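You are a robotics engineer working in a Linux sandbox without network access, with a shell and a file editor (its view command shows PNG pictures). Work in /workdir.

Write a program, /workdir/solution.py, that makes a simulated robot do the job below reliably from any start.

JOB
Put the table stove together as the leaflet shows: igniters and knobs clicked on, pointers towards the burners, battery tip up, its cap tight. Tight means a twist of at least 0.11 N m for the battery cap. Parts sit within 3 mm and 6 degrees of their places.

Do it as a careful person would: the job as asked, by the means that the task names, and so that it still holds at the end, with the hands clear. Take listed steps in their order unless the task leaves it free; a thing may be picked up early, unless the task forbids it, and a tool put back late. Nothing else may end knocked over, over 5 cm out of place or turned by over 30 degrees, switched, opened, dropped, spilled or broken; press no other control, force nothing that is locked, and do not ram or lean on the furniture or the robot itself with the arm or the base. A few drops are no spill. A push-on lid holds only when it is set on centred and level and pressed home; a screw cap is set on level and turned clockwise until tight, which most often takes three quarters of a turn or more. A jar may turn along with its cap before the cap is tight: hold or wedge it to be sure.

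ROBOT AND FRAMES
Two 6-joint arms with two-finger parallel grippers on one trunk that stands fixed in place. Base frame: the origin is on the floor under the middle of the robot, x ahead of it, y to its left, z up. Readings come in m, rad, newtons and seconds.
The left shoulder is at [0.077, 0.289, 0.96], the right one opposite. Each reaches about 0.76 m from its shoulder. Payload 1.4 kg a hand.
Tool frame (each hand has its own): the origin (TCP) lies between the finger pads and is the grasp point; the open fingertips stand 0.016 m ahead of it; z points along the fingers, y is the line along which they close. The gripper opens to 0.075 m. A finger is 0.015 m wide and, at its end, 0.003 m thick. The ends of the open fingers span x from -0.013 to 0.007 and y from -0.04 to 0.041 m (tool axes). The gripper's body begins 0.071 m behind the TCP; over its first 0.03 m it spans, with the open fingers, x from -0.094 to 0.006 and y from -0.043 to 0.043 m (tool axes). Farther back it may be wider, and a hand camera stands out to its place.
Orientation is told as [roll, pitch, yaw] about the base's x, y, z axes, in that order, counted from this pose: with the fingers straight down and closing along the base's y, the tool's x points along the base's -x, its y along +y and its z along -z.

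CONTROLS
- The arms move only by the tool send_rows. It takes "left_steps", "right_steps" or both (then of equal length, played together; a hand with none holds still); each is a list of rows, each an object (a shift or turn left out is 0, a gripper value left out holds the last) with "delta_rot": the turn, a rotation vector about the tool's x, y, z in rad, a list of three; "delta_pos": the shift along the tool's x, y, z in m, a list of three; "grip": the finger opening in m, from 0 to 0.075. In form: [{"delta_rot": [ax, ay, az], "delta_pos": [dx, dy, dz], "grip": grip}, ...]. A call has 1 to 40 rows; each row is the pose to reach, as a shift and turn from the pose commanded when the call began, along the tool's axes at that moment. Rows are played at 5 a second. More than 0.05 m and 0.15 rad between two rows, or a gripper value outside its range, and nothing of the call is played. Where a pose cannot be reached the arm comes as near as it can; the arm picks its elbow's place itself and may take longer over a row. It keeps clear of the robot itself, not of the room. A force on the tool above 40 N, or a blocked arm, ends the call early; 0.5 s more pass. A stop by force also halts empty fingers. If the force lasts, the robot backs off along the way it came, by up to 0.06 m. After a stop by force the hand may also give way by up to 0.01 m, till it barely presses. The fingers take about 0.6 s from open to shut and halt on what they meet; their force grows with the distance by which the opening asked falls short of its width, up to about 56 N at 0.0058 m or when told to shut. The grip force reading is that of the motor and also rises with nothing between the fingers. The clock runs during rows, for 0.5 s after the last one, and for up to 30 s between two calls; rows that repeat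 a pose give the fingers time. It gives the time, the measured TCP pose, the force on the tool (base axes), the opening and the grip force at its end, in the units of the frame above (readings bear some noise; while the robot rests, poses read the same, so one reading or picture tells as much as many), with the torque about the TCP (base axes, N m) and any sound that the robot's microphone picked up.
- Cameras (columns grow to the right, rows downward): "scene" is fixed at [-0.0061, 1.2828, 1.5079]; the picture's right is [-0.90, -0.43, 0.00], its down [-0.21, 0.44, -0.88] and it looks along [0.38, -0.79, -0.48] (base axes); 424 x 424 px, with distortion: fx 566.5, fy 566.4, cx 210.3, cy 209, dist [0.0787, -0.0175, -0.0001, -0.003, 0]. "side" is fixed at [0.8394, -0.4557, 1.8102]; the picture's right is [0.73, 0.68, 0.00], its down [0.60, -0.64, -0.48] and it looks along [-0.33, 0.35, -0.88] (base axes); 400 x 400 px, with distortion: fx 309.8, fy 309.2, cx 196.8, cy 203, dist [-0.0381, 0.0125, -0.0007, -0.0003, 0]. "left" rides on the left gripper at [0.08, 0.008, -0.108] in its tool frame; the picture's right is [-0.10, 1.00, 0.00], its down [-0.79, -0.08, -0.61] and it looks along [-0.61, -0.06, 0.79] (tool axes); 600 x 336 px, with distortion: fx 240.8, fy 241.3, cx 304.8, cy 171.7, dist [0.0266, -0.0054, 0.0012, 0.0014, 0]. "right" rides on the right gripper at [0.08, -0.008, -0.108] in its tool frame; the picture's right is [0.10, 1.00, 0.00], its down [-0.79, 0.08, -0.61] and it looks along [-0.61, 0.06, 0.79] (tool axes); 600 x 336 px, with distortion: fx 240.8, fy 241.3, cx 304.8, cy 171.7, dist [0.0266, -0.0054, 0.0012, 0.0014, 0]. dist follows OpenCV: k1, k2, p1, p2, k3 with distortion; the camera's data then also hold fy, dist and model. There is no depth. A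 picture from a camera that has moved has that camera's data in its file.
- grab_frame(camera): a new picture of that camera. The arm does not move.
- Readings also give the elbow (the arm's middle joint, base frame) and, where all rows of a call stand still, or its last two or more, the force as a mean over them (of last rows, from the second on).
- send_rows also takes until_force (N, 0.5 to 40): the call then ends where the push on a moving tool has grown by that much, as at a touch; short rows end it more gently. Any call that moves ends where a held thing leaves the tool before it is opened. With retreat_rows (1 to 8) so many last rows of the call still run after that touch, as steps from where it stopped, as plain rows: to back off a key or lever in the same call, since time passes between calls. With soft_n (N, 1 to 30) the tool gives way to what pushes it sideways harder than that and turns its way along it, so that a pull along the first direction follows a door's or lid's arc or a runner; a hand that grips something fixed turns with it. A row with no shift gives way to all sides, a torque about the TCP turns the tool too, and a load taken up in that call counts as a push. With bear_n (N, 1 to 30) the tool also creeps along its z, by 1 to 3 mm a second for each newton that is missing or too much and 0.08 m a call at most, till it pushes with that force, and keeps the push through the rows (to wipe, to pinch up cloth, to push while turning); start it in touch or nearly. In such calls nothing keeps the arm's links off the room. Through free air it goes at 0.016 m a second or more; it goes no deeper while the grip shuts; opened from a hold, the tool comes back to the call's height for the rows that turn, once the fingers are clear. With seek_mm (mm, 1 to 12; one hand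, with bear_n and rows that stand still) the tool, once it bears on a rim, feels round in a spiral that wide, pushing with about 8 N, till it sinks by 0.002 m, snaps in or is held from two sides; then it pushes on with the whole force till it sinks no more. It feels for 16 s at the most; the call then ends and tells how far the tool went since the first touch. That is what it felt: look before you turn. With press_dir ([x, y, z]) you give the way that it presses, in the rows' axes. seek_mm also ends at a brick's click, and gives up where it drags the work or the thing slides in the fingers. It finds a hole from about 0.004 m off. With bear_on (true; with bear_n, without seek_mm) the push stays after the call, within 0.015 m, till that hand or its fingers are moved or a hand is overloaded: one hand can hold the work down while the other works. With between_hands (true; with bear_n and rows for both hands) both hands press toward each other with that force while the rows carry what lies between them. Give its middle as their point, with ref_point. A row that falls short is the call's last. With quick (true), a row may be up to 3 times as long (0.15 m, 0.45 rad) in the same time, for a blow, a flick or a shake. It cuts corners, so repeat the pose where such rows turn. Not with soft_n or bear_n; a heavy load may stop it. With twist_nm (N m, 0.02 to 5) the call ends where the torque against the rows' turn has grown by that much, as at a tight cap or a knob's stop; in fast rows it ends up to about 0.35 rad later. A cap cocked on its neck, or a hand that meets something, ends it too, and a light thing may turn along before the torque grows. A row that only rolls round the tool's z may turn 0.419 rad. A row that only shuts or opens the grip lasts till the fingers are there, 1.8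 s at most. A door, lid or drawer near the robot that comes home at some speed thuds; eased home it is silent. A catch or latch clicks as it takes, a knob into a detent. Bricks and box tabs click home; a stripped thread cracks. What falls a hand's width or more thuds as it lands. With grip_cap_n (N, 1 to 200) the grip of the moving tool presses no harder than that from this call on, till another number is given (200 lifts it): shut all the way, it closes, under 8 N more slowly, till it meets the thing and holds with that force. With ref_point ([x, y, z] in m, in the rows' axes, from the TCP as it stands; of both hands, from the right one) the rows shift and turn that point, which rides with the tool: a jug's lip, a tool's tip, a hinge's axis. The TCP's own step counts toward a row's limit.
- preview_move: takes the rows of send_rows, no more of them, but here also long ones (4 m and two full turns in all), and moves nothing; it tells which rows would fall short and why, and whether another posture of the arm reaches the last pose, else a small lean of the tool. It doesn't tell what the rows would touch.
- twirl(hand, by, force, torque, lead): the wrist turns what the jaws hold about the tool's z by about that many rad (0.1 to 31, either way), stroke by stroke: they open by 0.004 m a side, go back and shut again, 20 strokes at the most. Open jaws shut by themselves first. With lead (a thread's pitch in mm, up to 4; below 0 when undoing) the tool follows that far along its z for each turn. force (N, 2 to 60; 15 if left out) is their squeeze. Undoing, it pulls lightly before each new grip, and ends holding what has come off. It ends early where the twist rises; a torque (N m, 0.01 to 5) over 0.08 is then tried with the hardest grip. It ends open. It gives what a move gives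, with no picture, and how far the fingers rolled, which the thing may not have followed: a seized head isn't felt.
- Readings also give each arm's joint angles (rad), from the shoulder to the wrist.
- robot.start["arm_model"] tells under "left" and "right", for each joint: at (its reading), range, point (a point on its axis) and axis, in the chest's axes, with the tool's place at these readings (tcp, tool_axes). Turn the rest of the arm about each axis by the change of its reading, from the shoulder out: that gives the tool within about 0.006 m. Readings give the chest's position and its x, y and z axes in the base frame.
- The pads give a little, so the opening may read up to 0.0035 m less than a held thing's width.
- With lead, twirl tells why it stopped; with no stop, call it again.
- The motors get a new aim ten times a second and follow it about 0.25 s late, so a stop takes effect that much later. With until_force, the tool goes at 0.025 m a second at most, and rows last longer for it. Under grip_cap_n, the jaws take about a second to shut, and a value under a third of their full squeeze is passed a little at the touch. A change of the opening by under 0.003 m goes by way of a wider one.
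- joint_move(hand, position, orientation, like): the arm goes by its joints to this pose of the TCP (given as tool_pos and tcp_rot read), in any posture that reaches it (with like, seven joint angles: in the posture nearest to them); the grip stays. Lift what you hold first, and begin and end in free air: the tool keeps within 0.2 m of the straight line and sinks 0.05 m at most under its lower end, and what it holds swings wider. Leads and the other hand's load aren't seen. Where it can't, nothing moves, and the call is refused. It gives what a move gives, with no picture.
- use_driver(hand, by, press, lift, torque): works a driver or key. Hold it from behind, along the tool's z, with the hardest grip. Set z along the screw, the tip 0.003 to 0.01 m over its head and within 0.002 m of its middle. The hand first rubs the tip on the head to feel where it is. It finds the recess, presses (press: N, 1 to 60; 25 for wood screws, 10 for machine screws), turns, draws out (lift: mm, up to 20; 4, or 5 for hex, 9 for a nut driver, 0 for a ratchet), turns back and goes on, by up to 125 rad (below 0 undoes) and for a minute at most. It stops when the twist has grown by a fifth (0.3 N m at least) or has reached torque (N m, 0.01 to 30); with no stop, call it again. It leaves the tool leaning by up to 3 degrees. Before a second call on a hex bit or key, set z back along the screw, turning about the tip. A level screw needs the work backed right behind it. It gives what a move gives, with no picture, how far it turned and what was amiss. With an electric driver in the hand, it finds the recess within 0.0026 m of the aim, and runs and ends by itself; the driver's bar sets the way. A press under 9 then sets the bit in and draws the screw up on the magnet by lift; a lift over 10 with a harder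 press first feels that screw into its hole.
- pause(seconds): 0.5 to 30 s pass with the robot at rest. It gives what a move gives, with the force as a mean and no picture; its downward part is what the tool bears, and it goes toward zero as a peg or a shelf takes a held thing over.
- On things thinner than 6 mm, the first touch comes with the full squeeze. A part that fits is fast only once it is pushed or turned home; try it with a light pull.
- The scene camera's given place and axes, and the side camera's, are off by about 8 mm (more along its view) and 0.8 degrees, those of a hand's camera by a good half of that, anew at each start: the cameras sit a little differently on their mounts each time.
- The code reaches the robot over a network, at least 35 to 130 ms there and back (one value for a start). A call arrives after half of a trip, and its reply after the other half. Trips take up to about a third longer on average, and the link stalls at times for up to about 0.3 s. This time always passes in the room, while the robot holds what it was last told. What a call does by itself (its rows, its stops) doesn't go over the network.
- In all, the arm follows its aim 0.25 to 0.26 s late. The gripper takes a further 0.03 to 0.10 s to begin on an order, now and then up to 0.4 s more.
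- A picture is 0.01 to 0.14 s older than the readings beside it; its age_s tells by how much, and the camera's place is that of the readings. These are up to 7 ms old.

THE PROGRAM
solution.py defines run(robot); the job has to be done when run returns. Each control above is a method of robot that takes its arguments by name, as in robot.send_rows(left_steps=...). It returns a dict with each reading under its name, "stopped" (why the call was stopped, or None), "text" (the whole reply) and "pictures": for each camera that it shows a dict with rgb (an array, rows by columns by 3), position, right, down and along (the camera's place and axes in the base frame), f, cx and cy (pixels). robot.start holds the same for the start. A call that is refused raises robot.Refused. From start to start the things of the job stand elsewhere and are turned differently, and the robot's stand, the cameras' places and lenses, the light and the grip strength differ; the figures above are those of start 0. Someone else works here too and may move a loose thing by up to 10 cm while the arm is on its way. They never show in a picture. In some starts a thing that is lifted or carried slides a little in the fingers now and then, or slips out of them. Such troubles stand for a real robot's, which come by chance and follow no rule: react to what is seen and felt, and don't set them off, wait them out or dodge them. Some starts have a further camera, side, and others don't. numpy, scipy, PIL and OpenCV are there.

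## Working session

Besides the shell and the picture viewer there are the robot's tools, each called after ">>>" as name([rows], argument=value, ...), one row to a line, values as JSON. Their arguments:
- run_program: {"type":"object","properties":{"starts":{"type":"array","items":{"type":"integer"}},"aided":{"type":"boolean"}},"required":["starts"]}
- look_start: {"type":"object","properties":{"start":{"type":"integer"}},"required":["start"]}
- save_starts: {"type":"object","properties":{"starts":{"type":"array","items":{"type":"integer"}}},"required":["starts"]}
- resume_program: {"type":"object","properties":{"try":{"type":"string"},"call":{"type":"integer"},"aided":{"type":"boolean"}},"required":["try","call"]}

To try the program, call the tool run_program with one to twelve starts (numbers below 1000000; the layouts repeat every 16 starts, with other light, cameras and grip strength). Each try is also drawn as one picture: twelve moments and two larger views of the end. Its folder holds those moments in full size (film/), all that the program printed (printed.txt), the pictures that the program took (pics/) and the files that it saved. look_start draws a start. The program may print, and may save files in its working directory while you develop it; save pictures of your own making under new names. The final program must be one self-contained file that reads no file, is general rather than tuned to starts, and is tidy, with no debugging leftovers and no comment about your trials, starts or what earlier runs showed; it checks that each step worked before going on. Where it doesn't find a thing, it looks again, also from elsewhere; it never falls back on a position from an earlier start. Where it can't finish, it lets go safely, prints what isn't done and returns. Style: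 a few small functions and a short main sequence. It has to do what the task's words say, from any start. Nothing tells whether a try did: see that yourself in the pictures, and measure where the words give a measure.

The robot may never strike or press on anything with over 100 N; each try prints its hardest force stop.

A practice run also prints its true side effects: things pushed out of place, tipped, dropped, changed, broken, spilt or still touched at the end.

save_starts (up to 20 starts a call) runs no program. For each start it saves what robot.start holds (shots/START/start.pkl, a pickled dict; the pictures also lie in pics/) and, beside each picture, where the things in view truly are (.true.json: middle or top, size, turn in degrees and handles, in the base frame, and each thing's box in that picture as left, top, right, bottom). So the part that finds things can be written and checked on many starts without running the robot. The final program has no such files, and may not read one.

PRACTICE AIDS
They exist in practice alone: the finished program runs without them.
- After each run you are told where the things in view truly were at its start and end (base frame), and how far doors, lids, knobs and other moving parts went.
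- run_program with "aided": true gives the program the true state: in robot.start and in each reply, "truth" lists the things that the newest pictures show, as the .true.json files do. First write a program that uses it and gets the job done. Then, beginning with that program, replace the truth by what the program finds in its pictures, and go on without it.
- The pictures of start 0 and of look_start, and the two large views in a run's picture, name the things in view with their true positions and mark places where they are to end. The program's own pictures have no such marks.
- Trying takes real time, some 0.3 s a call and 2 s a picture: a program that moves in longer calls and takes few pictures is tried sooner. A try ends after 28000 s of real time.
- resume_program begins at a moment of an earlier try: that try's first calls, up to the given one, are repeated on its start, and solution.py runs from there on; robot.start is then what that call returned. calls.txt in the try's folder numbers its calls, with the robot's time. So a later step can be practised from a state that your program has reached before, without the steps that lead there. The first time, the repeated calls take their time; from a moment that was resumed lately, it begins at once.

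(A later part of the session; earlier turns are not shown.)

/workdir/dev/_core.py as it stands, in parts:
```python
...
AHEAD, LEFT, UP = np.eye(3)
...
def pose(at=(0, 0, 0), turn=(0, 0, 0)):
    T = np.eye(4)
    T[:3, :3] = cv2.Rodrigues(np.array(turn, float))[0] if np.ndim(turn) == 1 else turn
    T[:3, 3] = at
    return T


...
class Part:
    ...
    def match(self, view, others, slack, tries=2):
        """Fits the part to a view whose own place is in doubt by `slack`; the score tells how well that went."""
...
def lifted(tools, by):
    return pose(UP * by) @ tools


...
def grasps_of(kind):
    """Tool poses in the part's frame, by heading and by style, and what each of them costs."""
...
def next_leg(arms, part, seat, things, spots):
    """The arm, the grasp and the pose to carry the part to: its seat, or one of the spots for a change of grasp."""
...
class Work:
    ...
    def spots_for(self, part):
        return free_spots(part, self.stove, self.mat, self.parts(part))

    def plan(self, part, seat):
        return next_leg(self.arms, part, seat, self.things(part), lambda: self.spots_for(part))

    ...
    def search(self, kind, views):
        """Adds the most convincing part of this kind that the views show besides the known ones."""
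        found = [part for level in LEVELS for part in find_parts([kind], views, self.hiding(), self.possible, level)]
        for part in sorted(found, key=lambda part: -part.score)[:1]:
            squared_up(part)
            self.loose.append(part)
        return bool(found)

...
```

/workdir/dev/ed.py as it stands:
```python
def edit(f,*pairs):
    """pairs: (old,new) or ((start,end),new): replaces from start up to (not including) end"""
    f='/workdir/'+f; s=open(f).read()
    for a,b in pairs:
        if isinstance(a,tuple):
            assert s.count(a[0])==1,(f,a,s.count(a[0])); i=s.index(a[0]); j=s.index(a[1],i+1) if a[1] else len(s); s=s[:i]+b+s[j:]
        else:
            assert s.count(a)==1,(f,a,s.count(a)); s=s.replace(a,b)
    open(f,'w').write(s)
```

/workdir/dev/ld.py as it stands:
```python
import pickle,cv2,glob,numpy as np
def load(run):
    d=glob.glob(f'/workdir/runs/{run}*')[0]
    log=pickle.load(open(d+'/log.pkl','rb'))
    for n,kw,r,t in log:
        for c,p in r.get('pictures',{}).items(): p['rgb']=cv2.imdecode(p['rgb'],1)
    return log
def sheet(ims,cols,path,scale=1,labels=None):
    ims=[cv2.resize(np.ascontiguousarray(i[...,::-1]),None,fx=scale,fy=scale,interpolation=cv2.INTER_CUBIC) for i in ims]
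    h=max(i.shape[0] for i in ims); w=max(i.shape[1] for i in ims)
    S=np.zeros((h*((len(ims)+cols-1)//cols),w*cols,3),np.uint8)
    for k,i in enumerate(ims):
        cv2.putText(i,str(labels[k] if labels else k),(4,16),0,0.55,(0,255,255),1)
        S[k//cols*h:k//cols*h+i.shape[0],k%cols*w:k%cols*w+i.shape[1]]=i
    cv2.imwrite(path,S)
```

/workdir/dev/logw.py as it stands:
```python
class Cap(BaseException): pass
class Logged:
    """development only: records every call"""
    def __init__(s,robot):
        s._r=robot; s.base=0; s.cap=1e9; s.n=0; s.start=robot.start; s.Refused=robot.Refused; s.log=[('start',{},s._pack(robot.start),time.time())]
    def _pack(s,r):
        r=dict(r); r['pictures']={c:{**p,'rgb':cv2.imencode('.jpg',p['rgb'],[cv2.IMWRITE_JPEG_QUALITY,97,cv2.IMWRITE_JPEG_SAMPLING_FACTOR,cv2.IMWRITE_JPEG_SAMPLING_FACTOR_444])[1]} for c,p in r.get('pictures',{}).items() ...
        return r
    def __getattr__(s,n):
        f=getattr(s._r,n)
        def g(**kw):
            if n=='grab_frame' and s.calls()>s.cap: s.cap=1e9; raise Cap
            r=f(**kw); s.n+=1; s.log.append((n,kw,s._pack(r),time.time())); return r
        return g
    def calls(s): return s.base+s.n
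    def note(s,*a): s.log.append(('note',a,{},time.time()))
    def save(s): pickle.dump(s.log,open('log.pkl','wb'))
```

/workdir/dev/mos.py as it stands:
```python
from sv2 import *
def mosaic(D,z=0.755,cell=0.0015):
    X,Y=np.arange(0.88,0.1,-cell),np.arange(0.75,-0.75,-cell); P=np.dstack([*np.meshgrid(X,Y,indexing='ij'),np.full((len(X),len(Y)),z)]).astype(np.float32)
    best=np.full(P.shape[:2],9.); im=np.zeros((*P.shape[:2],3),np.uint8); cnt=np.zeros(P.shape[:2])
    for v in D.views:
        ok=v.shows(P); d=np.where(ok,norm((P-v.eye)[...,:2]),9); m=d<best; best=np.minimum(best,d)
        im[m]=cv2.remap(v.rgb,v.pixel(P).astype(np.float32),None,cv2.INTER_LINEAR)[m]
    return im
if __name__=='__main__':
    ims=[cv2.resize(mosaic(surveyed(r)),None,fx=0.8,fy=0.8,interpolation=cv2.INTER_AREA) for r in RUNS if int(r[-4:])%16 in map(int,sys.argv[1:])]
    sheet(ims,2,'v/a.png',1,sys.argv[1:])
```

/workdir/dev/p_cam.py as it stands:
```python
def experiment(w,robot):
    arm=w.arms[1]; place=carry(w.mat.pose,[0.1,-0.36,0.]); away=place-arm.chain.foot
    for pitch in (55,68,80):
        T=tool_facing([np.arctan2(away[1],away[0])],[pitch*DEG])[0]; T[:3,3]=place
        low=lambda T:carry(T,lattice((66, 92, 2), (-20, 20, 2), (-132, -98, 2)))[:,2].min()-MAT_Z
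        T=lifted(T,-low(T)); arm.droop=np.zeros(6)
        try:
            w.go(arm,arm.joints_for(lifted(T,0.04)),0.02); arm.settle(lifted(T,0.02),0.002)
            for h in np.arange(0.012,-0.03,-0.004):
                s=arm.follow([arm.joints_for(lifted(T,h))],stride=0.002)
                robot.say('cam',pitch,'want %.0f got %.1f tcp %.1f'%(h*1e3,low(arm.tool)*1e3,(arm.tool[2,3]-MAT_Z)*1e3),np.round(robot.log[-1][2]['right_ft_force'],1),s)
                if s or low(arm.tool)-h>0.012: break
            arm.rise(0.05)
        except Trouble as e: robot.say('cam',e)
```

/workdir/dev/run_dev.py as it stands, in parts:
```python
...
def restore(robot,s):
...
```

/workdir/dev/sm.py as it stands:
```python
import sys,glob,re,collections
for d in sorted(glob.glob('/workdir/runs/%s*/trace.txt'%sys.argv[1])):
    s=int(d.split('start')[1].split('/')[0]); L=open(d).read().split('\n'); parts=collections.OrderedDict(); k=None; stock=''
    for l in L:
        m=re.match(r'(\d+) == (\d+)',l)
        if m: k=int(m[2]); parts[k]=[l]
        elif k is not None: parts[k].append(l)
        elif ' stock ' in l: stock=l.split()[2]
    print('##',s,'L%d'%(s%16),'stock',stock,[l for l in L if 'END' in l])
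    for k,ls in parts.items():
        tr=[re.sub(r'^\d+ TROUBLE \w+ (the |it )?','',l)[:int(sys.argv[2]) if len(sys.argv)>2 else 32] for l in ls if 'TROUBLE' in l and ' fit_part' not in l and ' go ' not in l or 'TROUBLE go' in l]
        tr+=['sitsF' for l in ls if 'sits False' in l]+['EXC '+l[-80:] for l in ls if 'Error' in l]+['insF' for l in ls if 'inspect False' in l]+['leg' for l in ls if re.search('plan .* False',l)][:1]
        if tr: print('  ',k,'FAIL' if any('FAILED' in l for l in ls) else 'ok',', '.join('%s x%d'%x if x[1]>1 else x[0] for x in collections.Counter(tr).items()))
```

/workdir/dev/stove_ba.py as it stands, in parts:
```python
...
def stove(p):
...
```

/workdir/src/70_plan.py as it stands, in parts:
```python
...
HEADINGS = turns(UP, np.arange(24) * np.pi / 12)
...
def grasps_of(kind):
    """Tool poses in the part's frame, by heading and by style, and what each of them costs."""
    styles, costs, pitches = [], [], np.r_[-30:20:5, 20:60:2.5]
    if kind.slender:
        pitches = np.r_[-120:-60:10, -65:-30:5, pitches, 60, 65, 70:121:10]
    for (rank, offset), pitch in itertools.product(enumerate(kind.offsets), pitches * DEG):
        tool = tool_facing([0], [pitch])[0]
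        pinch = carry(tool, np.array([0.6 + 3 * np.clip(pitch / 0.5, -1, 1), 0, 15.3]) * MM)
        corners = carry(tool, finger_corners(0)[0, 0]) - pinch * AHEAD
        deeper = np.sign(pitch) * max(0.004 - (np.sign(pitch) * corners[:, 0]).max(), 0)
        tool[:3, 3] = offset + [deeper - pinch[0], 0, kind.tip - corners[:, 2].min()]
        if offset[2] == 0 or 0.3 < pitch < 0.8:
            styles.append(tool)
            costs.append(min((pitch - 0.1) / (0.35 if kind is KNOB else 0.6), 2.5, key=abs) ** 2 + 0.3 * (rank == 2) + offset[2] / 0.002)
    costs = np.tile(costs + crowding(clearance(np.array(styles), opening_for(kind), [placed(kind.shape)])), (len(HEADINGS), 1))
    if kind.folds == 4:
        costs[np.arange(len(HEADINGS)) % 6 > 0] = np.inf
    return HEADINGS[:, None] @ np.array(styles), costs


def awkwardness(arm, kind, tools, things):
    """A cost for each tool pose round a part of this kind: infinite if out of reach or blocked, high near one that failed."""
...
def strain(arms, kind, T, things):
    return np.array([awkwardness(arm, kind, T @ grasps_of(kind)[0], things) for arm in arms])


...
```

```bash
cd /workdir/dev; cat t_cov.py | head -30; cat > t_mem2.py <<'E'
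from t_cov import *
import resource, glob
rss=lambda:resource.getrusage(resource.RUSAGE_SELF).ru_maxrss//1024
import dv
G=next_leg.__globals__
s=pickle.load(open('/workdir/runs/018_start1063/cp02.pkl','rb'))
w=restore(None,s); print(rss())
for n in ('clearance','strain','by_yaw','free_spots','awkwardness'):
    def mk(n,f):
        def g(*a,**k):
            b=rss(); r=f(*a,**k)
            if rss()>b+8: print(n,b,rss())
            return r
        return g
    G[n]=mk(n,G[n])
p=[p for p in w.loose if p.kind.name=='igniter'][0]; p.pose=lifted(p.pose,-.003)@pose(UP*.009,LEFT*1.57); t=time.time()
try: w.plan(p,w.stove.pose@p.kind.seats[0])
except Trouble: pass
print(rss(),time.time()-t, grasps_of(p.kind)[0].shape, len(w.spots_for(p)))
E
python t_mem2.py
```

```text
from mos import *
import run_dev
def fake_work(r):
    g=dict(globals()); exec(open('/workdir/dev/run_dev.py').read(),g)
    s=pickle.load(open(f'/workdir/runs/{r}/cp00.pkl','rb')); D=surveyed(r)
    if s['mat'].shape!=(4,4): s['mat']=mat_under(D.stove,D.views).pose
    w=g['restore'](None,s)
    for a in w.arms: a.picture=s['start']['pictures'][a.side]; a.failed=[]
    return w,D
if __name__=='__main__':
  for r in (RUNS[0],RUNS[1],RUNS[9]):
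    w,D=fake_work(r); w.loose=[]; w.furniture=[placed(Shape(bars=[((170, -900, 700), (900, 900, 815))])),w.furniture[2]]
    places = carry(w.mat.pose, lattice((-240, 240, 19), (-630, 630, 48), (12, 12, 1)))
    places[STOVE.distance(carry(inverse(w.stove.pose), places)) < 0, 2] = PLATE_Z + 0.025
    t=time.time(); C=covering_views(w.arms,places,w.stove,w.things(),w.rng); print(len(C),'%.1fs'%(time.time()-t))
    tot=0
    for a,q in C:
        a.q=q; v=a.view(OPEN); tot=tot+visible(v,places,[w.stove])*(norm(places-v.eye)<0.37)
    print('\n'.join(''.join(str(min(int(x),9)) for x in row[::-1]) for row in tot.reshape(48,19).T[::-2]))Traceback (most recent call last):
  File "/workdir/dev/t_mem2.py", line 7, in <module>
    w=restore(None,s); print(rss())
      ^^^^^^^
NameError: name 'restore' is not defined. Did you mean: 'rest_for'?
```

```bash
cd /workdir/dev; cat > t_mem2.py <<'E'
import resource, glob, time, pickle
rss=lambda:resource.getrusage(resource.RUSAGE_SELF).ru_maxrss//1024
exec(open('/workdir/solution.py').read())
G=globals()
s=pickle.load(open('/workdir/runs/018_start1063/cp02.pkl','rb'))
w=restore(None,s); print(rss())
for n in ('clearance','strain','by_yaw','free_spots','awkwardness'):
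    def mk(n,f):
        def g(*a,**k):
            b=rss(); r=f(*a,**k)
            if rss()>b+8: print(n,b,rss())
            return r
        return g
    G[n]=mk(n,G[n])
p=[p for p in w.loose if p.kind.name=='igniter'][0]; p.pose=lifted(p.pose,-.003)@pose(UP*.009,LEFT*1.57); t=time.time()
try: w.plan(p,w.stove.pose@p.kind.seats[0])
except Trouble: pass
print(rss(),time.time()-t, grasps_of(p.kind)[0].shape, len(w.spots_for(p)))
E
python t_mem2.py
```

```text
90
clearance 90 102
awkwardness 90 102
clearance 102 112
awkwardness 102 112
strain 90 112
clearance 118 127
awkwardness 118 127
strain 118 127
clearance 154 166
awkwardness 154 166
strain 154 166
285 22.904184818267822 (24, 58, 4, 4) 70
```

```bash
cd /workdir; grep -H END runs/018_*/trace.txt; python - <<'E'
import pickle,numpy as np
L=pickle.load(open('runs/018_start1063/log.pkl','rb'))
t=np.array([x[3] for x in L]); print((t[-1]-t[0])/60)
from collections import defaultdict
d=defaultdict(list)
for a,b in zip(L,L[1:]): d[b[0]].append(b[3]-a[3])
for k,v in d.items(): print(k,len(v),'%.0f'%sum(v),'%.1f'%np.median(v))
E
python - <<'E'
import sys; sys.path.insert(0,'/workdir/dev')
from ed import edit
edit('/workdir/src/70_plan.py',("return np.array([awkwardness(arm, kind, T @ grasps_of(kind)[0], things) for arm in arms])","return np.float32([awkwardness(arm, kind, T @ grasps_of(kind)[0], things) for arm in arms])"),
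("return HEADINGS[:, None] @ np.array(styles), costs","return HEADINGS[:, None] @ np.array(styles), np.float32(costs)"))
E
python dev/build.py dev/logw.py dev/run_dev.py; cd dev; python t_mem2.py
```

```text
runs/018_start1058/trace.txt:855 END cpu 391
runs/018_start1059/trace.txt:758 END cpu 218
runs/018_start1060/trace.txt:995 END cpu 441
runs/018_start1062/trace.txt:753 END cpu 193
runs/018_start1063/trace.txt:726 END cpu 191
runs/018_start1064/trace.txt:759 END cpu 191
runs/018_start1068/trace.txt:676 END cpu 172
40.03099583784739
joint_move 30 57 2.0
send_rows 471 2063 2.5
grab_frame 225 206 0.9
note 297 76 0.1
90
clearance 90 102
awkwardness 90 102
clearance 102 112
awkwardness 102 112
strain 90 112
clearance 118 127
awkwardness 118 127
strain 118 127
clearance 154 166
awkwardness 154 166
strain 154 166
285 22.707615613937378 (24, 58, 4, 4) 70Traceback (most recent call last):
  File "<stdin>", line 3, in <module>
  File "/workdir/dev/ed.py", line 3, in edit
    f='/workdir/'+f; s=open(f).read()
                       ~~~~^^^
FileNotFoundError: [Errno 2] No such file or directory: '/workdir//workdir/src/70_plan.py'
```

```bash
cd /workdir; python - <<'E'
import sys; sys.path.insert(0,'/workdir/dev')
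from ed import edit
edit('src/70_plan.py',("return np.array([awkwardness(arm, kind, T @ grasps_of(kind)[0], things) for arm in arms])","return np.float32([awkwardness(arm, kind, T @ grasps_of(kind)[0], things) for arm in arms])"),
("return HEADINGS[:, None] @ np.array(styles), costs","return HEADINGS[:, None] @ np.array(styles), np.float32(costs)"))
E
python dev/build.py dev/logw.py dev/run_dev.py; cd dev; python t_mem2.py | tail -1; echo '{"1072":{"patch":"p_cam.py"}}' > cfg.json
```

```text
180 22.684964656829834 (24, 58, 4, 4) 70
```

```bash
cd /workdir; cat dev/cfg.json; ls runs | tail -5; grep -n "float32(costs)" solution.py | head
```

```text
{"1072":{"patch":"p_cam.py"}}
018_start1064
018_start1066
018_start1068
018_start1069
018_start1070
1205:    return HEADINGS[:, None] @ np.array(styles), np.float32(costs)
```

>>> run_program(starts=[1072,1073,1076,1082,1085,1086,1087])

```text
start 1072: the program ran to its end; ended at 1979 s after 854 calls; force stops 1, the hardest at 40 N; side effects: none; picture: runs/019_start1072/film.png
truly, at the start (base frame, m): table stove body middle [0.574, 0.03, 0.788], turned -90.0 degrees; large spill ring middle [0.699, 0.329, 0.756], turned -10.0 degrees; large burner base middle [0.528, 0.28, 0.761], turned -90.0 degrees; large flame ring middle [0.479, 0.417, 0.756], turned 6.0 degrees; large burner cap middle [0.443, 0.561, 0.754], turned -104.0 degrees; large pan support middle [0.619, 0.548, 0.778], turned -85.0 degrees; knob collar middle [0.402, 0.45, 0.754], turned 43.0 degrees; small spill ring middle [0.653, -0.26, 0.756], turned -90.0 degrees; small burner base middle [0.382, -0.301, 0.761], turned 6.0 degrees; small flame ring middle [0.355, -0.173, 0.751], turned -103.0 degrees; small burner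 cap middle [0.387, -0.394, 0.757], turned 25.0 degrees; small pan support middle [0.629, -0.445, 0.778], turned 81.0 degrees; knob collar middle [0.492, -0.448, 0.754], turned 52.0 degrees; battery middle [0.341, 0.007, 0.747], turned -91.0 degrees; igniter middle [0.415, -0.136, 0.762], turned -139.0 degrees; control knob middle [0.36, 0.31, 0.757], turned 80.0 degrees
truly, at the end (base frame, m): table stove body middle [0.575, 0.03, 0.788], turned -90.0 degrees; large spill ring middle [0.596, 0.125, 0.811], turned -55.0 degrees; large burner base middle [0.596, 0.125, 0.819], turned -76.0 degrees; large flame ring middle [0.597, 0.125, 0.832], turned -84.0 degrees; large burner cap middle [0.597, 0.125, 0.839], turned 123.0 degrees; large pan support middle [0.597, 0.125, 0.833], turned 180.0 degrees; knob collar middle [0.488, 0.125, 0.809], turned -47.0 degrees; small spill ring middle [0.595, -0.065, 0.811], turned -71.0 degrees; small burner base middle [0.596, -0.064, 0.819], turned -23.0 degrees; small flame ring middle [0.597, -0.065, 0.832], turned -71.0 degrees; small burner cap middle [0.597, -0.064, 0.839], turned 115.0 degrees; small pan support middle [0.596, -0.064, 0.833], turned -180.0 degrees; knob collar middle [0.488, -0.064, 0.809], turned 127.0 degrees; battery middle [0.487, 0.031, 0.797], turned 81.0 degrees; igniter middle [0.559, 0.125, 0.83], turned -125.0 degrees; control knob middle [0.488, 0.125, 0.825], turned -95.0 degrees

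start 1073: the program ran to its end; ended at 2098 s after 953 calls; force stops 0; side effects: none; picture: runs/019_start1073/film.png
truly, at the start (base frame, m): table stove body middle [0.624, 0.08, 0.788], turned -90.0 degrees; large spill ring middle [0.703, 0.37, 0.756], turned -90.0 degrees; large burner base middle [0.409, 0.322, 0.755], turned -50.0 degrees; large flame ring middle [0.573, 0.425, 0.756], turned -90.0 degrees; large burner cap middle [0.494, 0.532, 0.757], turned 35.0 degrees; large pan support middle [0.671, 0.586, 0.778], turned 11.0 degrees; knob collar middle [0.508, 0.415, 0.754], turned -94.0 degrees; small spill ring middle [0.753, -0.241, 0.756], turned 148.0 degrees; small burner base middle [0.542, -0.356, 0.761], turned -150.0 degrees; small flame ring middle [0.413, -0.096, 0.753], turned -119.0 degrees; small burner cap middle [0.461, -0.407, 0.757], turned -101.0 degrees; small pan support middle [0.694, -0.43, 0.778], turned -35.0 degrees; knob collar middle [0.581, -0.276, 0.754], turned 170.0 degrees; battery middle [0.399, 0.142, 0.765], turned 28.0 degrees; igniter middle [0.409, 0.012, 0.752], turned 147.0 degrees; control knob middle [0.444, 0.131, 0.761], turned 33.0 degrees
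truly, at the end (base frame, m): table stove body middle [0.626, 0.08, 0.788], turned -90.0 degrees; large spill ring middle [0.648, 0.174, 0.811], turned -135.0 degrees; large burner base middle [0.646, 0.175, 0.819], turned -47.0 degrees; large flame ring middle [0.646, 0.175, 0.832], turned -79.0 degrees; large burner cap middle [0.647, 0.175, 0.839], turned -71.0 degrees; large pan support middle [0.648, 0.174, 0.833], turned -90.0 degrees; knob collar middle [0.539, 0.175, 0.809], turned -92.0 degrees; small spill ring middle [0.648, -0.014, 0.811], turned 161.0 degrees; small burner base middle [0.648, -0.014, 0.819], turned -41.0 degrees; small flame ring middle [0.647, -0.014, 0.832], turned -91.0 degrees; small burner cap middle [0.647, -0.015, 0.839], turned -12.0 degrees; small pan support middle [0.649, -0.014, 0.833], turned 0.0 degrees; knob collar middle [0.539, -0.015, 0.809], turned -161.0 degrees; battery middle [0.539, 0.08, 0.797], turned -18.0 degrees; igniter middle [0.61, 0.175, 0.83], turned 134.0 degrees; control knob middle [0.539, 0.175, 0.825], turned -90.0 degrees

start 1076: the program ran to its end; ended at 1855 s after 812 calls; force stops 0; side effects: none; picture: runs/019_start1076/film.png
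truly, at the start (base frame, m): table stove body middle [0.524, -0.07, 0.788], turned -90.0 degrees; large spill ring middle [0.603, 0.22, 0.756], turned -90.0 degrees; large burner base middle [0.466, 0.384, 0.761], turned 95.0 degrees; large flame ring middle [0.473, 0.275, 0.756], turned -90.0 degrees; large burner cap middle [0.351, 0.364, 0.757], turned 59.0 degrees; large pan support middle [0.588, 0.375, 0.778], turned -90.0 degrees; knob collar middle [0.315, 0.114, 0.752], turned -79.0 degrees; small spill ring middle [0.701, -0.382, 0.754], turned -86.0 degrees; small burner base middle [0.368, -0.239, 0.761], turned 8.0 degrees; small flame ring middle [0.357, -0.156, 0.756], turned 125.0 degrees; small burner cap middle [0.436, -0.563, 0.757], turned -143.0 degrees; small pan support middle [0.564, -0.579, 0.778], turned 78.0 degrees; knob collar middle [0.408, -0.363, 0.754], turned 20.0 degrees; battery middle [0.703, -0.244, 0.765], turned 34.0 degrees; igniter middle [0.406, 0.178, 0.762], turned 162.0 degrees; control knob middle [0.328, 0.177, 0.761], turned 120.0 degrees
truly, at the end (base frame, m): table stove body middle [0.524, -0.07, 0.788], turned -90.0 degrees; large spill ring middle [0.545, 0.026, 0.811], turned -123.0 degrees; large burner base middle [0.545, 0.025, 0.819], turned 94.0 degrees; large flame ring middle [0.544, 0.025, 0.832], turned -61.0 degrees; large burner cap middle [0.545, 0.026, 0.839], turned 88.0 degrees; large pan support middle [0.546, 0.025, 0.833], turned 180.0 degrees; knob collar middle [0.437, 0.025, 0.809], turned 160.0 degrees; small spill ring middle [0.546, -0.165, 0.811], turned -88.0 degrees; small burner base middle [0.545, -0.165, 0.819], turned 8.0 degrees; small flame ring middle [0.545, -0.165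, 0.832], turned 154.0 degrees; small burner cap middle [0.545, -0.165, 0.839], turned -99.0 degrees; small pan support middle [0.547, -0.164, 0.833], turned -180.0 degrees; knob collar middle [0.438, -0.165, 0.809], turned 47.0 degrees; battery middle [0.708, -0.249, 0.758], turned 55.0 degrees; igniter middle [0.515, -0.165, 0.83], turned 57.0 degrees; control knob middle [0.437, 0.025, 0.825], turned -91.0 degrees

start 1082: the program ran to its end; ended at 2072 s after 768 calls; force stops 1, the hardest at 40 N; side effects: none; picture: runs/019_start1082/film.png
truly, at the start (base frame, m): table stove body middle [0.424, -0.12, 0.788], turned -90.0 degrees; large spill ring middle [0.503, 0.17, 0.756], turned -90.0 degrees; large burner base middle [0.378, 0.13, 0.761], turned -90.0 degrees; large flame ring middle [0.373, 0.225, 0.756], turned -90.0 degrees; large burner cap middle [0.242, 0.344, 0.757], turned -132.0 degrees; large pan support middle [0.467, 0.394, 0.778], turned -78.0 degrees; knob collar middle [0.231, 0.256, 0.754], turned -50.0 degrees; small spill ring middle [0.503, -0.41, 0.756], turned -90.0 degrees; small burner base middle [0.309, -0.508, 0.761], turned -96.0 degrees; small flame ring middle [0.363, -0.361, 0.756], turned 91.0 degrees; small burner cap middle [0.33, -0.653, 0.752], turned -16.0 degrees; small pan support middle [0.491, -0.615, 0.778], turned 68.0 degrees; knob collar middle [0.234, -0.482, 0.754], turned 28.0 degrees; battery middle [0.193, -0.131, 0.765], turned -71.0 degrees; igniter middle [0.321, 0.124, 0.762], turned 175.0 degrees; control knob middle [0.209, 0.19, 0.756], turned 83.0 degrees
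truly, at the end (base frame, m): table stove body middle [0.427, -0.119, 0.788], turned -91.0 degrees; large spill ring middle [0.449, -0.024, 0.811], turned -121.0 degrees; large burner base middle [0.449, -0.024, 0.819], turned -57.0 degrees; large flame ring middle [0.449, -0.024, 0.832], turned -58.0 degrees; large burner cap middle [0.449, -0.023, 0.839], turned 37.0 degrees; large pan support middle [0.45, -0.023, 0.833], turned 138.0 degrees; knob collar middle [0.341, -0.023, 0.809], turned -136.0 degrees; small spill ring middle [0.447, -0.214, 0.811], turned -60.0 degrees; small burner base middle [0.446, -0.214, 0.819], turned -33.0 degrees; small flame ring middle [0.446, -0.214, 0.832], turned -161.0 degrees; small burner cap middle [0.447, -0.213, 0.839], turned 7.0 degrees; small pan support middle [0.448, -0.214, 0.833], turned 179.0 degrees; knob collar middle [0.339, -0.212, 0.809], turned 106.0 degrees; battery middle [0.34, -0.117, 0.797], turned -113.0 degrees; igniter middle [0.412, -0.024, 0.83], turned 147.0 degrees; control knob middle [0.339, -0.213, 0.825], turned -92.0 degrees

start 1085: the program ran to its end; ended at 1596 s after 733 calls; force stops 0; side effects: none; picture: runs/019_start1085/film.png
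truly, at the start (base frame, m): table stove body middle [0.474, 0.08, 0.788], turned -90.0 degrees; large spill ring middle [0.553, 0.37, 0.756], turned -90.0 degrees; large burner base middle [0.438, 0.337, 0.761], turned -96.0 degrees; large flame ring middle [0.306, 0.312, 0.756], turned 83.0 degrees; large burner cap middle [0.367, 0.561, 0.757], turned 28.0 degrees; large pan support middle [0.538, 0.525, 0.778], turned -90.0 degrees; knob collar middle [0.315, 0.438, 0.754], turned 160.0 degrees; small spill ring middle [0.553, -0.21, 0.756], turned -90.0 degrees; small burner base middle [0.433, -0.194, 0.761], turned 96.0 degrees; small flame ring middle [0.309, -0.388, 0.756], turned 54.0 degrees; small burner cap middle [0.346, -0.318, 0.757], turned -100.0 degrees; small pan support middle [0.515, -0.355, 0.778], turned -8.0 degrees; knob collar middle [0.344, -0.249, 0.754], turned -161.0 degrees; battery middle [0.326, 0.222, 0.775], turned 144.0 degrees; igniter middle [0.252, 0.359, 0.752], turned -139.0 degrees; control knob middle [0.259, 0.16, 0.756], turned -6.0 degrees
truly, at the end (base frame, m): table stove body middle [0.474, 0.08, 0.788], turned -90.0 degrees; large spill ring middle [0.497, 0.175, 0.811], turned -112.0 degrees; large burner base middle [0.495, 0.176, 0.819], turned -108.0 degrees; large flame ring middle [0.495, 0.176, 0.832], turned 151.0 degrees; large burner cap middle [0.495, 0.177, 0.839], turned 152.0 degrees; large pan support middle [0.497, 0.175, 0.833], turned 156.0 degrees; knob collar middle [0.387, 0.176, 0.809], turned 119.0 degrees; small spill ring middle [0.496, -0.015, 0.811], turned -57.0 degrees; small burner base middle [0.495, -0.015, 0.819], turned 114.0 degrees; small flame ring middle [0.494, -0.016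, 0.832], turned 27.0 degrees; small burner cap middle [0.494, -0.016, 0.839], turned -142.0 degrees; small pan support middle [0.497, -0.014, 0.833], turned -1.0 degrees; knob collar middle [0.388, -0.015, 0.809], turned -81.0 degrees; battery middle [0.387, 0.08, 0.797], turned 72.0 degrees; igniter middle [0.458, 0.175, 0.83], turned -61.0 degrees; control knob middle [0.387, 0.175, 0.825], turned -87.0 degrees

start 1086: the program ran to its end; ended at 1748 s after 770 calls; force stops 1, the hardest at 40 N; side effects: none; picture: runs/019_start1086/film.png
truly, at the start (base frame, m): table stove body middle [0.574, -0.02, 0.788], turned -90.0 degrees; large spill ring middle [0.653, 0.27, 0.756], turned -90.0 degrees; large burner base middle [0.501, 0.237, 0.761], turned 44.0 degrees; large flame ring middle [0.433, 0.347, 0.756], turned 90.0 degrees; large burner cap middle [0.477, 0.469, 0.757], turned -2.0 degrees; large pan support middle [0.631, 0.518, 0.776], turned 152.0 degrees; knob collar middle [0.4, 0.149, 0.754], turned -143.0 degrees; small spill ring middle [0.75, -0.346, 0.754], turned 100.0 degrees; small burner base middle [0.415, -0.009, 0.761], turned -75.0 degrees; small flame ring middle [0.54, -0.305, 0.756], turned -179.0 degrees; small burner cap middle [0.495, -0.526, 0.757], turned -141.0 degrees; small pan support middle [0.637, -0.56, 0.776], turned 69.0 degrees; knob collar middle [0.416, -0.424, 0.754], turned 149.0 degrees; battery middle [0.477, -0.238, 0.775], turned -92.0 degrees; igniter middle [0.359, 0.229, 0.746], turned 85.0 degrees; control knob middle [0.424, 0.261, 0.761], turned 78.0 degrees
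truly, at the end (base frame, m): table stove body middle [0.575, -0.02, 0.788], turned -90.0 degrees; large spill ring middle [0.595, 0.076, 0.811], turned -110.0 degrees; large burner base middle [0.596, 0.075, 0.819], turned 55.0 degrees; large flame ring middle [0.596, 0.075, 0.832], turned 100.0 degrees; large burner cap middle [0.597, 0.075, 0.839], turned -7.0 degrees; large pan support middle [0.596, 0.076, 0.833], turned 90.0 degrees; knob collar middle [0.488, 0.075, 0.809], turned -103.0 degrees; small spill ring middle [0.596, -0.114, 0.811], turned 166.0 degrees; small burner base middle [0.596, -0.115, 0.819], turned -64.0 degrees; small flame ring middle [0.597, -0.115, 0.832], turned -137.0 degrees; small burner cap middle [0.597, -0.115, 0.839], turned -55.0 degrees; small pan support middle [0.597, -0.114, 0.833], turned -179.0 degrees; knob collar middle [0.488, -0.115, 0.809], turned -125.0 degrees; igniter middle [0.559, 0.075, 0.83], turned -114.0 degrees; control knob middle [0.488, 0.075, 0.825], turned -92.0 degrees; igniter middle [0.566, -0.115, 0.83], turned 39.0 degrees

start 1087: the program ran to its end; ended at 2441 s after 1065 calls; force stops 0; side effects: none; picture: runs/019_start1087/film.png
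truly, at the start (base frame, m): table stove body middle [0.474, -0.07, 0.788], turned -90.0 degrees; large spill ring middle [0.553, 0.22, 0.756], turned -90.0 degrees; large burner base middle [0.428, 0.18, 0.761], turned -90.0 degrees; large flame ring middle [0.39, 0.26, 0.756], turned -63.0 degrees; large burner cap middle [0.319, 0.362, 0.757], turned 129.0 degrees; large pan support middle [0.536, 0.413, 0.778], turned 157.0 degrees; knob collar middle [0.289, 0.145, 0.754], turned 38.0 degrees; small spill ring middle [0.53, -0.333, 0.756], turned 92.0 degrees; small burner base middle [0.421, -0.512, 0.761], turned 111.0 degrees; small flame ring middle [0.403, -0.437, 0.756], turned 136.0 degrees; small burner cap middle [0.311, -0.548, 0.757], turned -154.0 degrees; small pan support middle [0.538, -0.515, 0.778], turned -90.0 degrees; knob collar middle [0.4, -0.325, 0.754], turned 76.0 degrees; battery middle [0.318, -0.276, 0.775], turned 60.0 degrees; igniter middle [0.328, -0.147, 0.762], turned -56.0 degrees; control knob middle [0.651, 0.273, 0.751], turned -85.0 degrees
truly, at the end (base frame, m): table stove body middle [0.475, -0.07, 0.788], turned -90.0 degrees; large spill ring middle [0.496, 0.025, 0.811], turned -103.0 degrees; large burner base middle [0.495, 0.025, 0.819], turned -60.0 degrees; large flame ring middle [0.495, 0.025, 0.832], turned -19.0 degrees; large burner cap middle [0.495, 0.025, 0.839], turned 158.0 degrees; large pan support middle [0.497, 0.025, 0.833], turned 90.0 degrees; knob collar middle [0.385, 0.028, 0.812], turned -54.0 degrees; small spill ring middle [0.496, -0.165, 0.811], turned 103.0 degrees; small burner base middle [0.496, -0.165, 0.819], turned 170.0 degrees; small flame ring middle [0.496, -0.165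, 0.832], turned 120.0 degrees; small burner cap middle [0.497, -0.165, 0.839], turned 131.0 degrees; small pan support middle [0.496, -0.166, 0.833], turned 1.0 degrees; knob collar middle [0.388, -0.166, 0.809], turned 121.0 degrees; battery middle [0.387, -0.07, 0.797], turned 163.0 degrees; igniter middle [0.459, 0.025, 0.83], turned 170.0 degrees; control knob middle [0.651, 0.273, 0.751], turned -85.0 degrees
```

```bash
cd /workdir; python dev/sm.py 019
```

```text
## 1072 L0 stock 18 ['854 END cpu 180']
   1 ok has been moved x2
   16 ok leg
## 1073 L1 stock 18 ['953 END cpu 159']
   8 ok has been moved x2
## 1076 L4 stock 18 ['812 END cpu 310']
   16 FAIL no grasp brings it to its place x9, has been moved x2, grasp missed it x2, insF, leg
## 1082 L10 stock 18 ['768 END cpu 688']
   3 FAIL no grasp brings it to its place x11, arm was stopped: row 5 (row 5: t x2, arm was stopped: row 1 (row 1: t x2, leg
   12 ok has been moved x2
   14 ok arm was stopped: row 3 (row 3: t x2, grasp missed it
   15 ok leg
   17 FAIL has been moved x14
## 1085 L13 stock 18 ['733 END cpu 149']
   6 ok sitsF
## 1086 L14 stock 18 ['770 END cpu 186']
## 1087 L15 stock 18 ['1065 END cpu 208']
   14 FAIL sitsF x6
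```

```bash
cd /workdir; grep -h "^[0-9]* cam" runs/019_start1072/trace.txt; cat dev/tr.sh; dev/tr.sh 019_start1076 16 | cut -c1-170 | head -90
```

```text
821 cam 55 want 12 got 11.5 tcp 29.7 [-6.   0.7  2.6] None
822 cam 55 want 8 got 6.7 tcp 25.8 [0.9 0.5 2.1] None
823 cam 55 want 4 got 3.6 tcp 22.4 [-6.2 -0.1  2.5] None
824 cam 55 want 0 got -0.2 tcp 19.1 [-3.   0.4  3.3] None
825 cam 55 want -4 got -4.5 tcp 14.1 [-6.   0.   3.7] None
826 cam 55 want -8 got -6.7 tcp 13.2 [-5.8  0.7  4.5] None
827 cam 55 want -12 got -8.4 tcp 12.5 [-2.3  0.4  5.4] None
828 cam 55 want -16 got -9.3 tcp 11.8 [-2.5  0.1  8.5] None
829 cam 55 want -20 got -9.8 tcp 11.3 [-3.4 -0.3 11.1] None
830 cam 55 want -24 got -10.0 tcp 10.9 [-11.6  -0.1  13.3] None
834 cam 68 want 12 got 11.2 tcp 58.5 [-5.9  0.4  3. ] None
835 cam 68 want 8 got 7.6 tcp 55.6 [-5.5  1.1  3.9] None
836 cam 68 want 4 got 3.8 tcp 52.1 [-6.6  0.5  3.7] None
837 cam 68 want 0 got 0.4 tcp 48.7 [-5.7  1.   4.1] None
838 cam 68 want -4 got -2.7 tcp 45.5 [-6.9 -0.5  5.2] None
839 cam 68 want -8 got -3.4 tcp 44.9 [-7.   0.1  7.5] None
840 cam 68 want -12 got -3.9 tcp 44.4 [-9.   0.  10.9] None
841 cam 68 want -16 got -4.5 tcp 43.6 [-11.6   0.6  13.5] None
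842 cam 68 want -20 got -5.3 tcp 42.6 [-12.8   1.8  16.8] None
846 cam 80 want 12 got 12.4 tcp 85.4 [-4.7  0.1  3.6] None
847 cam 80 want 8 got 7.7 tcp 81.1 [-3.4 -0.7  3.1] None
848 cam 80 want 4 got 5.2 tcp 78.6 [-3.5  0.1  3.8] None
849 cam 80 want 0 got 2.1 tcp 75.2 [-4.2  0.2  5.5] None
850 cam 80 want -4 got 1.9 tcp 75.0 [-7.1  1.3  8.4] None
851 cam 80 want -8 got 1.1 tcp 74.4 [-9.7  1.6 11.8] None
852 cam 80 want -12 got 0.4 tcp 73.7 [-13.1   0.4  16.2] None
#!/bin/bash
# RUN K [exclude pattern] [max lines]
sed -n "/== $2 /,/== $(($2+1)) /p" /workdir/runs/$1/trace.txt | grep -v "${3:-  stove\|  appr\|  recheck}" | sed 's/  */ /g' | cut -c1-130 | head -${4:-45}
557 == 16 battery cpu 119
557 TROUBLE plan no grasp brings it to its place
561 inspect True 0.35 moved 1.2 -2.7 1.0 at 682.5 -259.9 748.5 tilt 48
561 TROUBLE plan no grasp brings it to its place
561 TROUBLE plan no grasp brings it to its place
565 inspect True 0.37 moved 0.7 3.4 -0.1 at 683.1 -256.7 748.5 tilt 48
565 TROUBLE plan no grasp brings it to its place
565 TROUBLE plan no grasp brings it to its place
575 inspect True 0.45 moved -1.3 -2.5 -0.5 at 682.1 -258.8 747.7 tilt 47
575 TROUBLE plan no grasp brings it to its place
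575 TROUBLE plan no grasp brings it to its place
585 inspect True 0.48 moved -0.0 0.0 0.2 at 682.4 -258.4 747.5 tilt 46
585 TROUBLE plan no grasp brings it to its place
585 TROUBLE plan no grasp brings it to its place
595 inspect True 0.43 moved -4.8 2.3 3.3 at 677.9 -256.1 750.5 tilt 45
595 plan right 15.6 False
602 TROUBLE recheck it has been moved
602 TROUBLE pick it has been moved
602 plan right 25.3 False
611 inspect False 0.43 moved 0.0 0.0 0.0 at 681.5 -257.7 747.4 tilt 46
661 search 24 True 0.24 345.4 358.0 756.3
661 plan left 7.7 True
666 inspect True 0.34 moved 0.3 4.6 -2.1 at 345.5 338.1 753.5 tilt 88
666 plan left 10.2 True
684 TROUBLE pick the grasp missed it
684 plan left 12.0 True
688 inspect True 0.36 moved -1.1 2.4 1.1 at 344.1 339.3 757.3 tilt 89
688 plan left 9.3 True
706 TROUBLE pick the grasp missed it
706 TROUBLE fit_part the grasp missed it
706 FAILED 16 the grasp missed it
706 == 17 battery cap cpu 300
```

```bash
cd /workdir; dev/tr.sh 019_start1087 12 | cut -c1-170; dev/tr.sh 019_start1087 14 | cut -c1-170 | head -70
```

```text
475 == 12 knob collar cpu 104
475 plan left 3.7 True
480 inspect True 0.70 moved 0.4 0.6 -0.4 at 290.5 143.3 749.7 tilt 0
480 plan left 4.0 True
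489 picked left z 749.6 pitch -10 gap 42.1
491 load 0.72 sur 0.7 step 0.2 -0.2 0.0 at 2.4 -1.4 28.7 tilt 2.0 gap 42.1
493 load 0.70 sur 0.6 step 0.2 -0.1 0.1 at -0.5 -2.2 20.8 tilt 0.6 gap 42.1
496 load 0.68 sur 0.5 step 0.1 -0.1 0.1 at 0.2 -0.7 7.2 tilt 0.4 gap 42.1
499 send {'bear_n': 3} t1107 F 2.9 -3.0 6.0 Mz 0.04 []
500 load 0.69 sur 0.5 step 0.2 -0.2 -0.0 at -3.0 3.3 2.8 tilt 1.3 gap 42.1
502 send {'bear_n': 8, 'seek_mm': 5} t1126 F 6.0 -0.6 11.3 Mz -0.09 went 0.6 -0.6 -0.5
503 load 0.69 sur 0.8 step 0.2 -0.1 0.0 at -1.6 1.9 2.2 tilt 1.8 gap 42.1
506 sits True 0.59 -1.3 1.6 0.4 tilt 2.9 yaw -0.0
506 == 13 knob collar cpu 108
543 == 14 knob cpu 113
543 plan left 1.0 True
548 inspect True 0.53 moved -0.3 -0.2 -0.8 at 296.9 -34.1 747.8 tilt 0
548 plan left 1.3 True
557 picked left z 747.4 pitch -5 gap 32.2
559 load 0.58 sur 0.6 step 0.4 0.1 0.1 at -3.5 0.8 40.0 tilt 1.1 gap 32.2 yaw -1.1
561 load 0.56 sur 0.6 step 0.3 0.1 0.2 at -1.0 -0.2 28.3 tilt 0.5 gap 32.2 yaw 0.1
566 load 0.58 sur 0.6 step 0.3 0.2 0.1 at 1.1 -1.7 17.8 tilt 0.4 gap 32.2 yaw -0.3
568 load 0.56 sur 0.6 step 0.3 0.1 0.1 at -0.3 0.9 14.7 tilt 0.1 gap 32.2 yaw 0.2
571 send {'bear_n': 3} t1276 F 0.2 -0.1 6.5 Mz 0.05 []
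572 load 0.66 sur 0.6 step 0.3 0.1 0.1 at 1.1 0.3 1.7 tilt 0.2 gap 32.2 yaw -0.1
573 push -0.0 -0.0 -8.0 F -3.0 2.9 5.3 moved -1.0 -0.8 -0.5 
574 push -0.0 -0.0 -13.0 F -3.1 2.6 9.5 moved -1.4 -0.9 -1.3 
575 push -0.0 -0.0 -19.0 F 1.0 0.3 15.4 moved -1.0 -0.5 -2.1 
576 push -0.0 -0.0 -25.0 F 0.7 0.2 21.9 moved -1.6 -0.2 -3.3 
579 sits False
579 plan right 0.7 True
584 inspect True 0.45 moved -2.6 -0.3 -0.8 at 387.2 23.4 814.7 tilt 0
584 plan right 0.7 True
596 picked right z 814.1 pitch -10 gap 32.8
598 load 0.52 sur 1.5 step 0.6 0.8 0.7 at 0.3 0.2 32.4 tilt 2.5 gap 32.8 yaw -0.2
600 load 0.49 sur 1.5 step 0.6 0.8 0.7 at -0.1 0.2 21.9 tilt 1.4 gap 32.8 yaw -0.3
605 load 0.50 sur 1.7 step 0.7 0.7 0.8 at 0.1 -1.4 15.7 tilt 0.3 gap 32.8 yaw 0.0
608 send {'bear_n': 3} t1355 F 0.0 1.0 5.1 Mz -0.04 []
609 load 0.62 sur 1.5 step 0.5 0.7 0.7 at 1.9 1.5 -0.5 tilt 0.8 gap 32.8 yaw -0.4
610 push -0.0 -0.0 -8.0 F -0.1 0.0 5.6 moved -0.9 1.0 -0.7 
611 push -0.0 -0.0 -13.0 F -1.4 -0.3 10.3 moved -1.7 1.1 -1.8 
612 push -0.0 -0.0 -19.0 F -3.9 -2.1 15.3 moved -1.1 -0.1 -3.4 
613 push -0.0 -0.0 -25.0 F -0.9 0.5 21.2 moved -1.6 0.3 -4.8 
616 sits False
616 plan left 0.9 True
621 inspect True 0.44 moved -1.1 -1.8 0.7 at 389.2 21.1 814.1 tilt 10
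621 plan left 1.1 True
630 picked left z 815.1 pitch -10 gap 32.1
632 load 0.59 sur 1.2 step -0.0 -0.1 0.0 at -1.0 2.5 36.0 tilt 2.3 gap 32.1 yaw 0.8
634 load 0.58 sur 1.2 step -0.0 -0.1 0.0 at -0.6 2.2 22.7 tilt 0.7 gap 32.1 yaw -0.3
636 load 0.59 sur 1.4 step -0.1 -0.1 0.1 at 0.1 1.4 15.1 tilt 0.5 gap 32.1 yaw 0.2
639 send {'bear_n': 3} t1420 F 0.8 -1.0 6.8 Mz 0.03 []
640 load 0.63 sur 1.2 step -0.1 -0.1 0.0 at 0.9 -2.0 0.9 tilt 0.8 gap 32.1 yaw -0.0
641 push -0.0 -0.0 -8.0 F -0.7 0.5 5.3 moved 0.0 -0.0 0.1 
642 push -0.0 -0.0 -13.0 F 2.9 -1.8 12.0 moved 0.5 0.6 -1.0 
643 push -0.0 -0.0 -19.0 F 0.8 -0.3 15.4 moved -0.6 -0.0 -1.7 
644 push -0.0 -0.0 -25.0 F 0.2 0.5 21.1 moved -1.5 -0.8 -2.8 
647 sits False
647 plan right 0.9 True
```

```bash
cd /workdir; python - <<'E'
import glob,re
from collections import defaultdict
D=defaultdict(list)
for f in sorted(glob.glob('runs/01[89]_*/trace.txt')):
    k=None; last=[]
    for l in open(f):
        m=re.match(r'\d+ == (\d+)',l)
        if m: k=int(m[1])
        if ' load ' in l: ld=re.search(r'at (\S+ \S+ \S+) tilt (\S+)',l)
        if 'seek_mm' in l: last.append('S')
        if 'bear_n\': 3' in l: last=[]
        if ' sits ' in l and k in (0,1,4,5,6,7,8,9,10,11,12,13,16,17):
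            p=l.split(); D[k].append('%s[%s %s %s %s t%s%s|%s]'%(f[14:18],p[2][0],p[4],p[5],p[6],p[8],''.join(last),ld[1]))
for k in (12,13,6,7,8,9): print(k,'  '.join(D[k]))
E
```

```text
12 1058[T 0.2 -0.2 0.4 t0.0S|0.3 -0.2 0.5]  1059[T -0.1 0.5 -0.1 t0.6|0.3 0.4 -0.4]  1060[T -0.3 -0.0 -0.0 t0.3|-0.3 -0.2 2.2]  1062[T -0.5 -0.0 1.1 t0.7|-0.3 0.1 3.1]  1063[T 0.1 0.3 -0.2 t0.6|0.8 0.1 -0.6]  1064[T -0.5 -0.1 0.4 t0.7|-0.7 -0.3 1.7]  1068[T -0.5 -0.0 -0.2 t0.5|-0.1 -0.1 -0.2]  1072[T 0.3 0.0 0.2 t0.5S|0.8 -0.0 0.0]  1073[T -0.3 0.6 -0.3 t0.7|0.8 0.9 1.8]  1076[T -0.3 0.1 0.1 t0.2|0.1 0.4 0.3]  1082[T -0.6 1.0 0.2 t0.8|-0.5 0.9 0.7]  1085[T -0.4 0.3 -0.1 t0.5|-0.1 -0.1 -0.4]  1086[T 0.2 -0.3 0.0 t0.5|1.1 -0.8 -0.7]  1087[T -1.3 1.6 0.4 t2.9S|-1.6 1.9 2.2]
13 1058[T -2.2 -0.8 0.4 t2.8S|-2.6 -1.1 3.0]  1059[T 0.2 -0.2 0.6 t0.3|0.2 0.4 -0.4]  1060[T -0.5 -0.2 0.1 t0.3|-0.2 0.3 -0.1]  1062[T 0.1 0.0 0.0 t0.6|0.5 0.5 2.4]  1063[T -1.0 -0.3 0.1 t0.3|-0.4 0.3 -1.5]  1064[F -3.1 -3.4 0.3 t0.5|-2.2 -3.1 3.5]  1064[T 0.5 -0.2 0.3 t0.9|0.9 0.0 0.8]  1068[T 0.1 -0.2 0.2 t0.5|0.3 -0.5 0.2]  1072[T -0.1 0.1 0.2 t0.2S|0.4 0.1 -0.2]  1073[T -0.0 -0.1 -0.2 t0.3|2.1 0.9 0.8]  1076[T -0.3 -0.5 0.7 t0.6|-0.2 -0.4 -0.5]  1082[T -0.2 -0.4 0.6 t0.7|-0.1 0.3 -0.6]  1085[T 0.2 -0.2 0.1 t0.1S|0.9 0.2 0.3]  1086[T -0.1 -0.3 0.1 t0.2|0.2 -0.6 0.1]  1087[T -0.7 -0.6 0.6 t0.5|-0.7 0.3 -0.7]
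6 1058[T -0.2 0.1 -0.4 t0.3|1.3 -0.9 -0.8]  1059[T 0.1 0.3 -0.6 t0.2|0.2 0.2 0.2]  1060[T 1.2 -0.0 -0.3 t0.3|1.5 -0.8 0.2]  1062[T 1.0 0.3 -0.4 t0.2S|0.9 -0.1 0.8]  1063[T -0.3 -0.0 -0.2 t0.4|-1.8 0.5 1.5]  1064[T 0.9 -0.4 -0.4 t0.1|1.2 -0.9 -0.1]  1068[T 0.9 -0.1 0.1 t0.2|1.4 -0.0 0.4]  1072[T 0.9 0.2 -0.1 t0.5|1.3 -0.0 0.5]  1073[T 1.4 0.2 0.3 t0.4|1.7 1.0 -0.0]  1076[T 1.1 -0.6 -0.1 t0.1|1.9 -1.6 -0.1]  1082[T 1.3 -0.3 -0.6 t0.8|1.5 -0.8 0.3]  1085[F -2.3 2.3 0.3 t1.0|-1.7 2.4 3.1]  1085[T -0.8 -0.1 0.5 t0.9|-0.5 0.0 0.5]  1086[T 0.7 -0.8 0.2 t0.4|0.6 -1.0 0.5]  1087[T 0.8 -0.4 0.1 t0.6|2.2 -1.2 -0.5]
7 1058[T -0.4 0.4 0.1 t0.2|0.3 0.7 -0.2]  1059[T 0.7 -0.5 0.0 t0.3|1.0 -0.4 0.0]  1060[T 0.1 -0.2 -0.3 t0.4|1.9 0.5 -0.9]  1062[T 0.7 -0.0 -0.0 t0.1|2.1 0.3 -0.8]  1063[T 0.1 0.1 -0.1 t0.2|1.0 0.6 -0.5]  1064[T 0.8 -0.4 0.3 t0.8|1.5 -0.7 1.8]  1068[T 1.0 -0.1 0.3 t0.4|1.1 -0.3 1.0]  1072[T 0.6 0.7 0.2 t0.6|-0.7 0.0 0.9]  1073[T 0.6 0.5 0.2 t0.4|1.2 0.7 2.8]  1076[T 0.4 -0.1 -0.0 t0.2S|1.5 -0.3 0.5]  1082[T -0.3 0.0 0.3 t0.5|-0.5 -0.0 0.4]  1085[T -0.6 0.3 0.1 t0.2|-0.8 0.0 0.4]  1086[T 0.5 -0.2 0.3 t0.4|2.4 0.5 0.1]  1087[T 0.5 -0.6 -0.0 t0.3|1.1 -0.8 0.0]
8 1058[T 1.0 -0.4 0.1 t0.7S|1.0 -0.7 0.1]  1059[T -0.6 -0.4 0.3 t1.1S|-0.2 -0.2 1.6]  1060[T 2.0 -1.4 0.7 t0.5|2.0 -1.3 1.4]  1062[T -0.6 0.1 0.2 t1.1S|1.2 0.8 2.0]  1063[T 2.3 -1.2 0.8 t0.5|2.3 -1.1 1.2]  1064[T 0.8 0.2 0.5 t0.5S|0.7 0.9 2.2]  1068[T 1.2 -1.1 0.5 t0.7|0.4 -0.0 1.9]  1072[T 1.3 -1.0 0.4 t0.6S|2.1 -1.6 0.8]  1073[T 0.8 -0.7 0.7 t0.4|-0.6 0.3 2.0]  1076[T 0.7 -0.8 0.4 t0.7|0.0 -0.1 1.5]  1082[T -0.4 0.5 0.7 t0.2|0.5 1.0 2.7]  1085[T -1.4 1.3 0.2 t0.7S|-1.2 2.1 1.5]  1086[T 2.0 -1.1 0.9 t0.7|2.3 -0.7 1.7]  1087[T -0.1 -0.4 0.2 t0.6|-0.3 -0.2 1.6]
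9 1058[T 0.2 -0.6 0.3 t0.3|-0.5 0.5 2.8]  1059[T -0.5 0.2 0.3 t0.4S|1.1 -1.3 2.8]  1060[T -0.4 0.6 0.0 t0.8|0.4 -0.4 3.2]  1062[T -0.2 0.2 0.2 t0.5|-0.8 -0.8 1.8]  1063[T 1.0 -1.2 0.5 t0.9|0.8 -0.8 1.1]  1064[T 1.4 -0.3 0.4 t0.6|0.7 -0.7 1.4]  1068[T -0.0 0.3 0.2 t0.6S|0.0 -0.6 1.9]  1072[T 1.8 0.5 0.6 t0.0|0.9 0.3 2.3]  1073[T 0.6 0.4 0.8 t0.5|1.6 0.6 3.1]  1076[T 0.1 -0.3 0.2 t0.3|-1.1 -0.1 2.1]  1082[T 0.9 0.0 0.4 t0.5|0.1 1.0 2.4]  1085[T 0.1 0.2 0.3 t0.6|-0.8 -0.9 2.0]  1086[T 2.0 0.1 0.8 t0.6|1.4 0.0 1.4]  1087[T 1.5 -0.6 0.4 t0.5S|1.7 -0.7 1.5]
```

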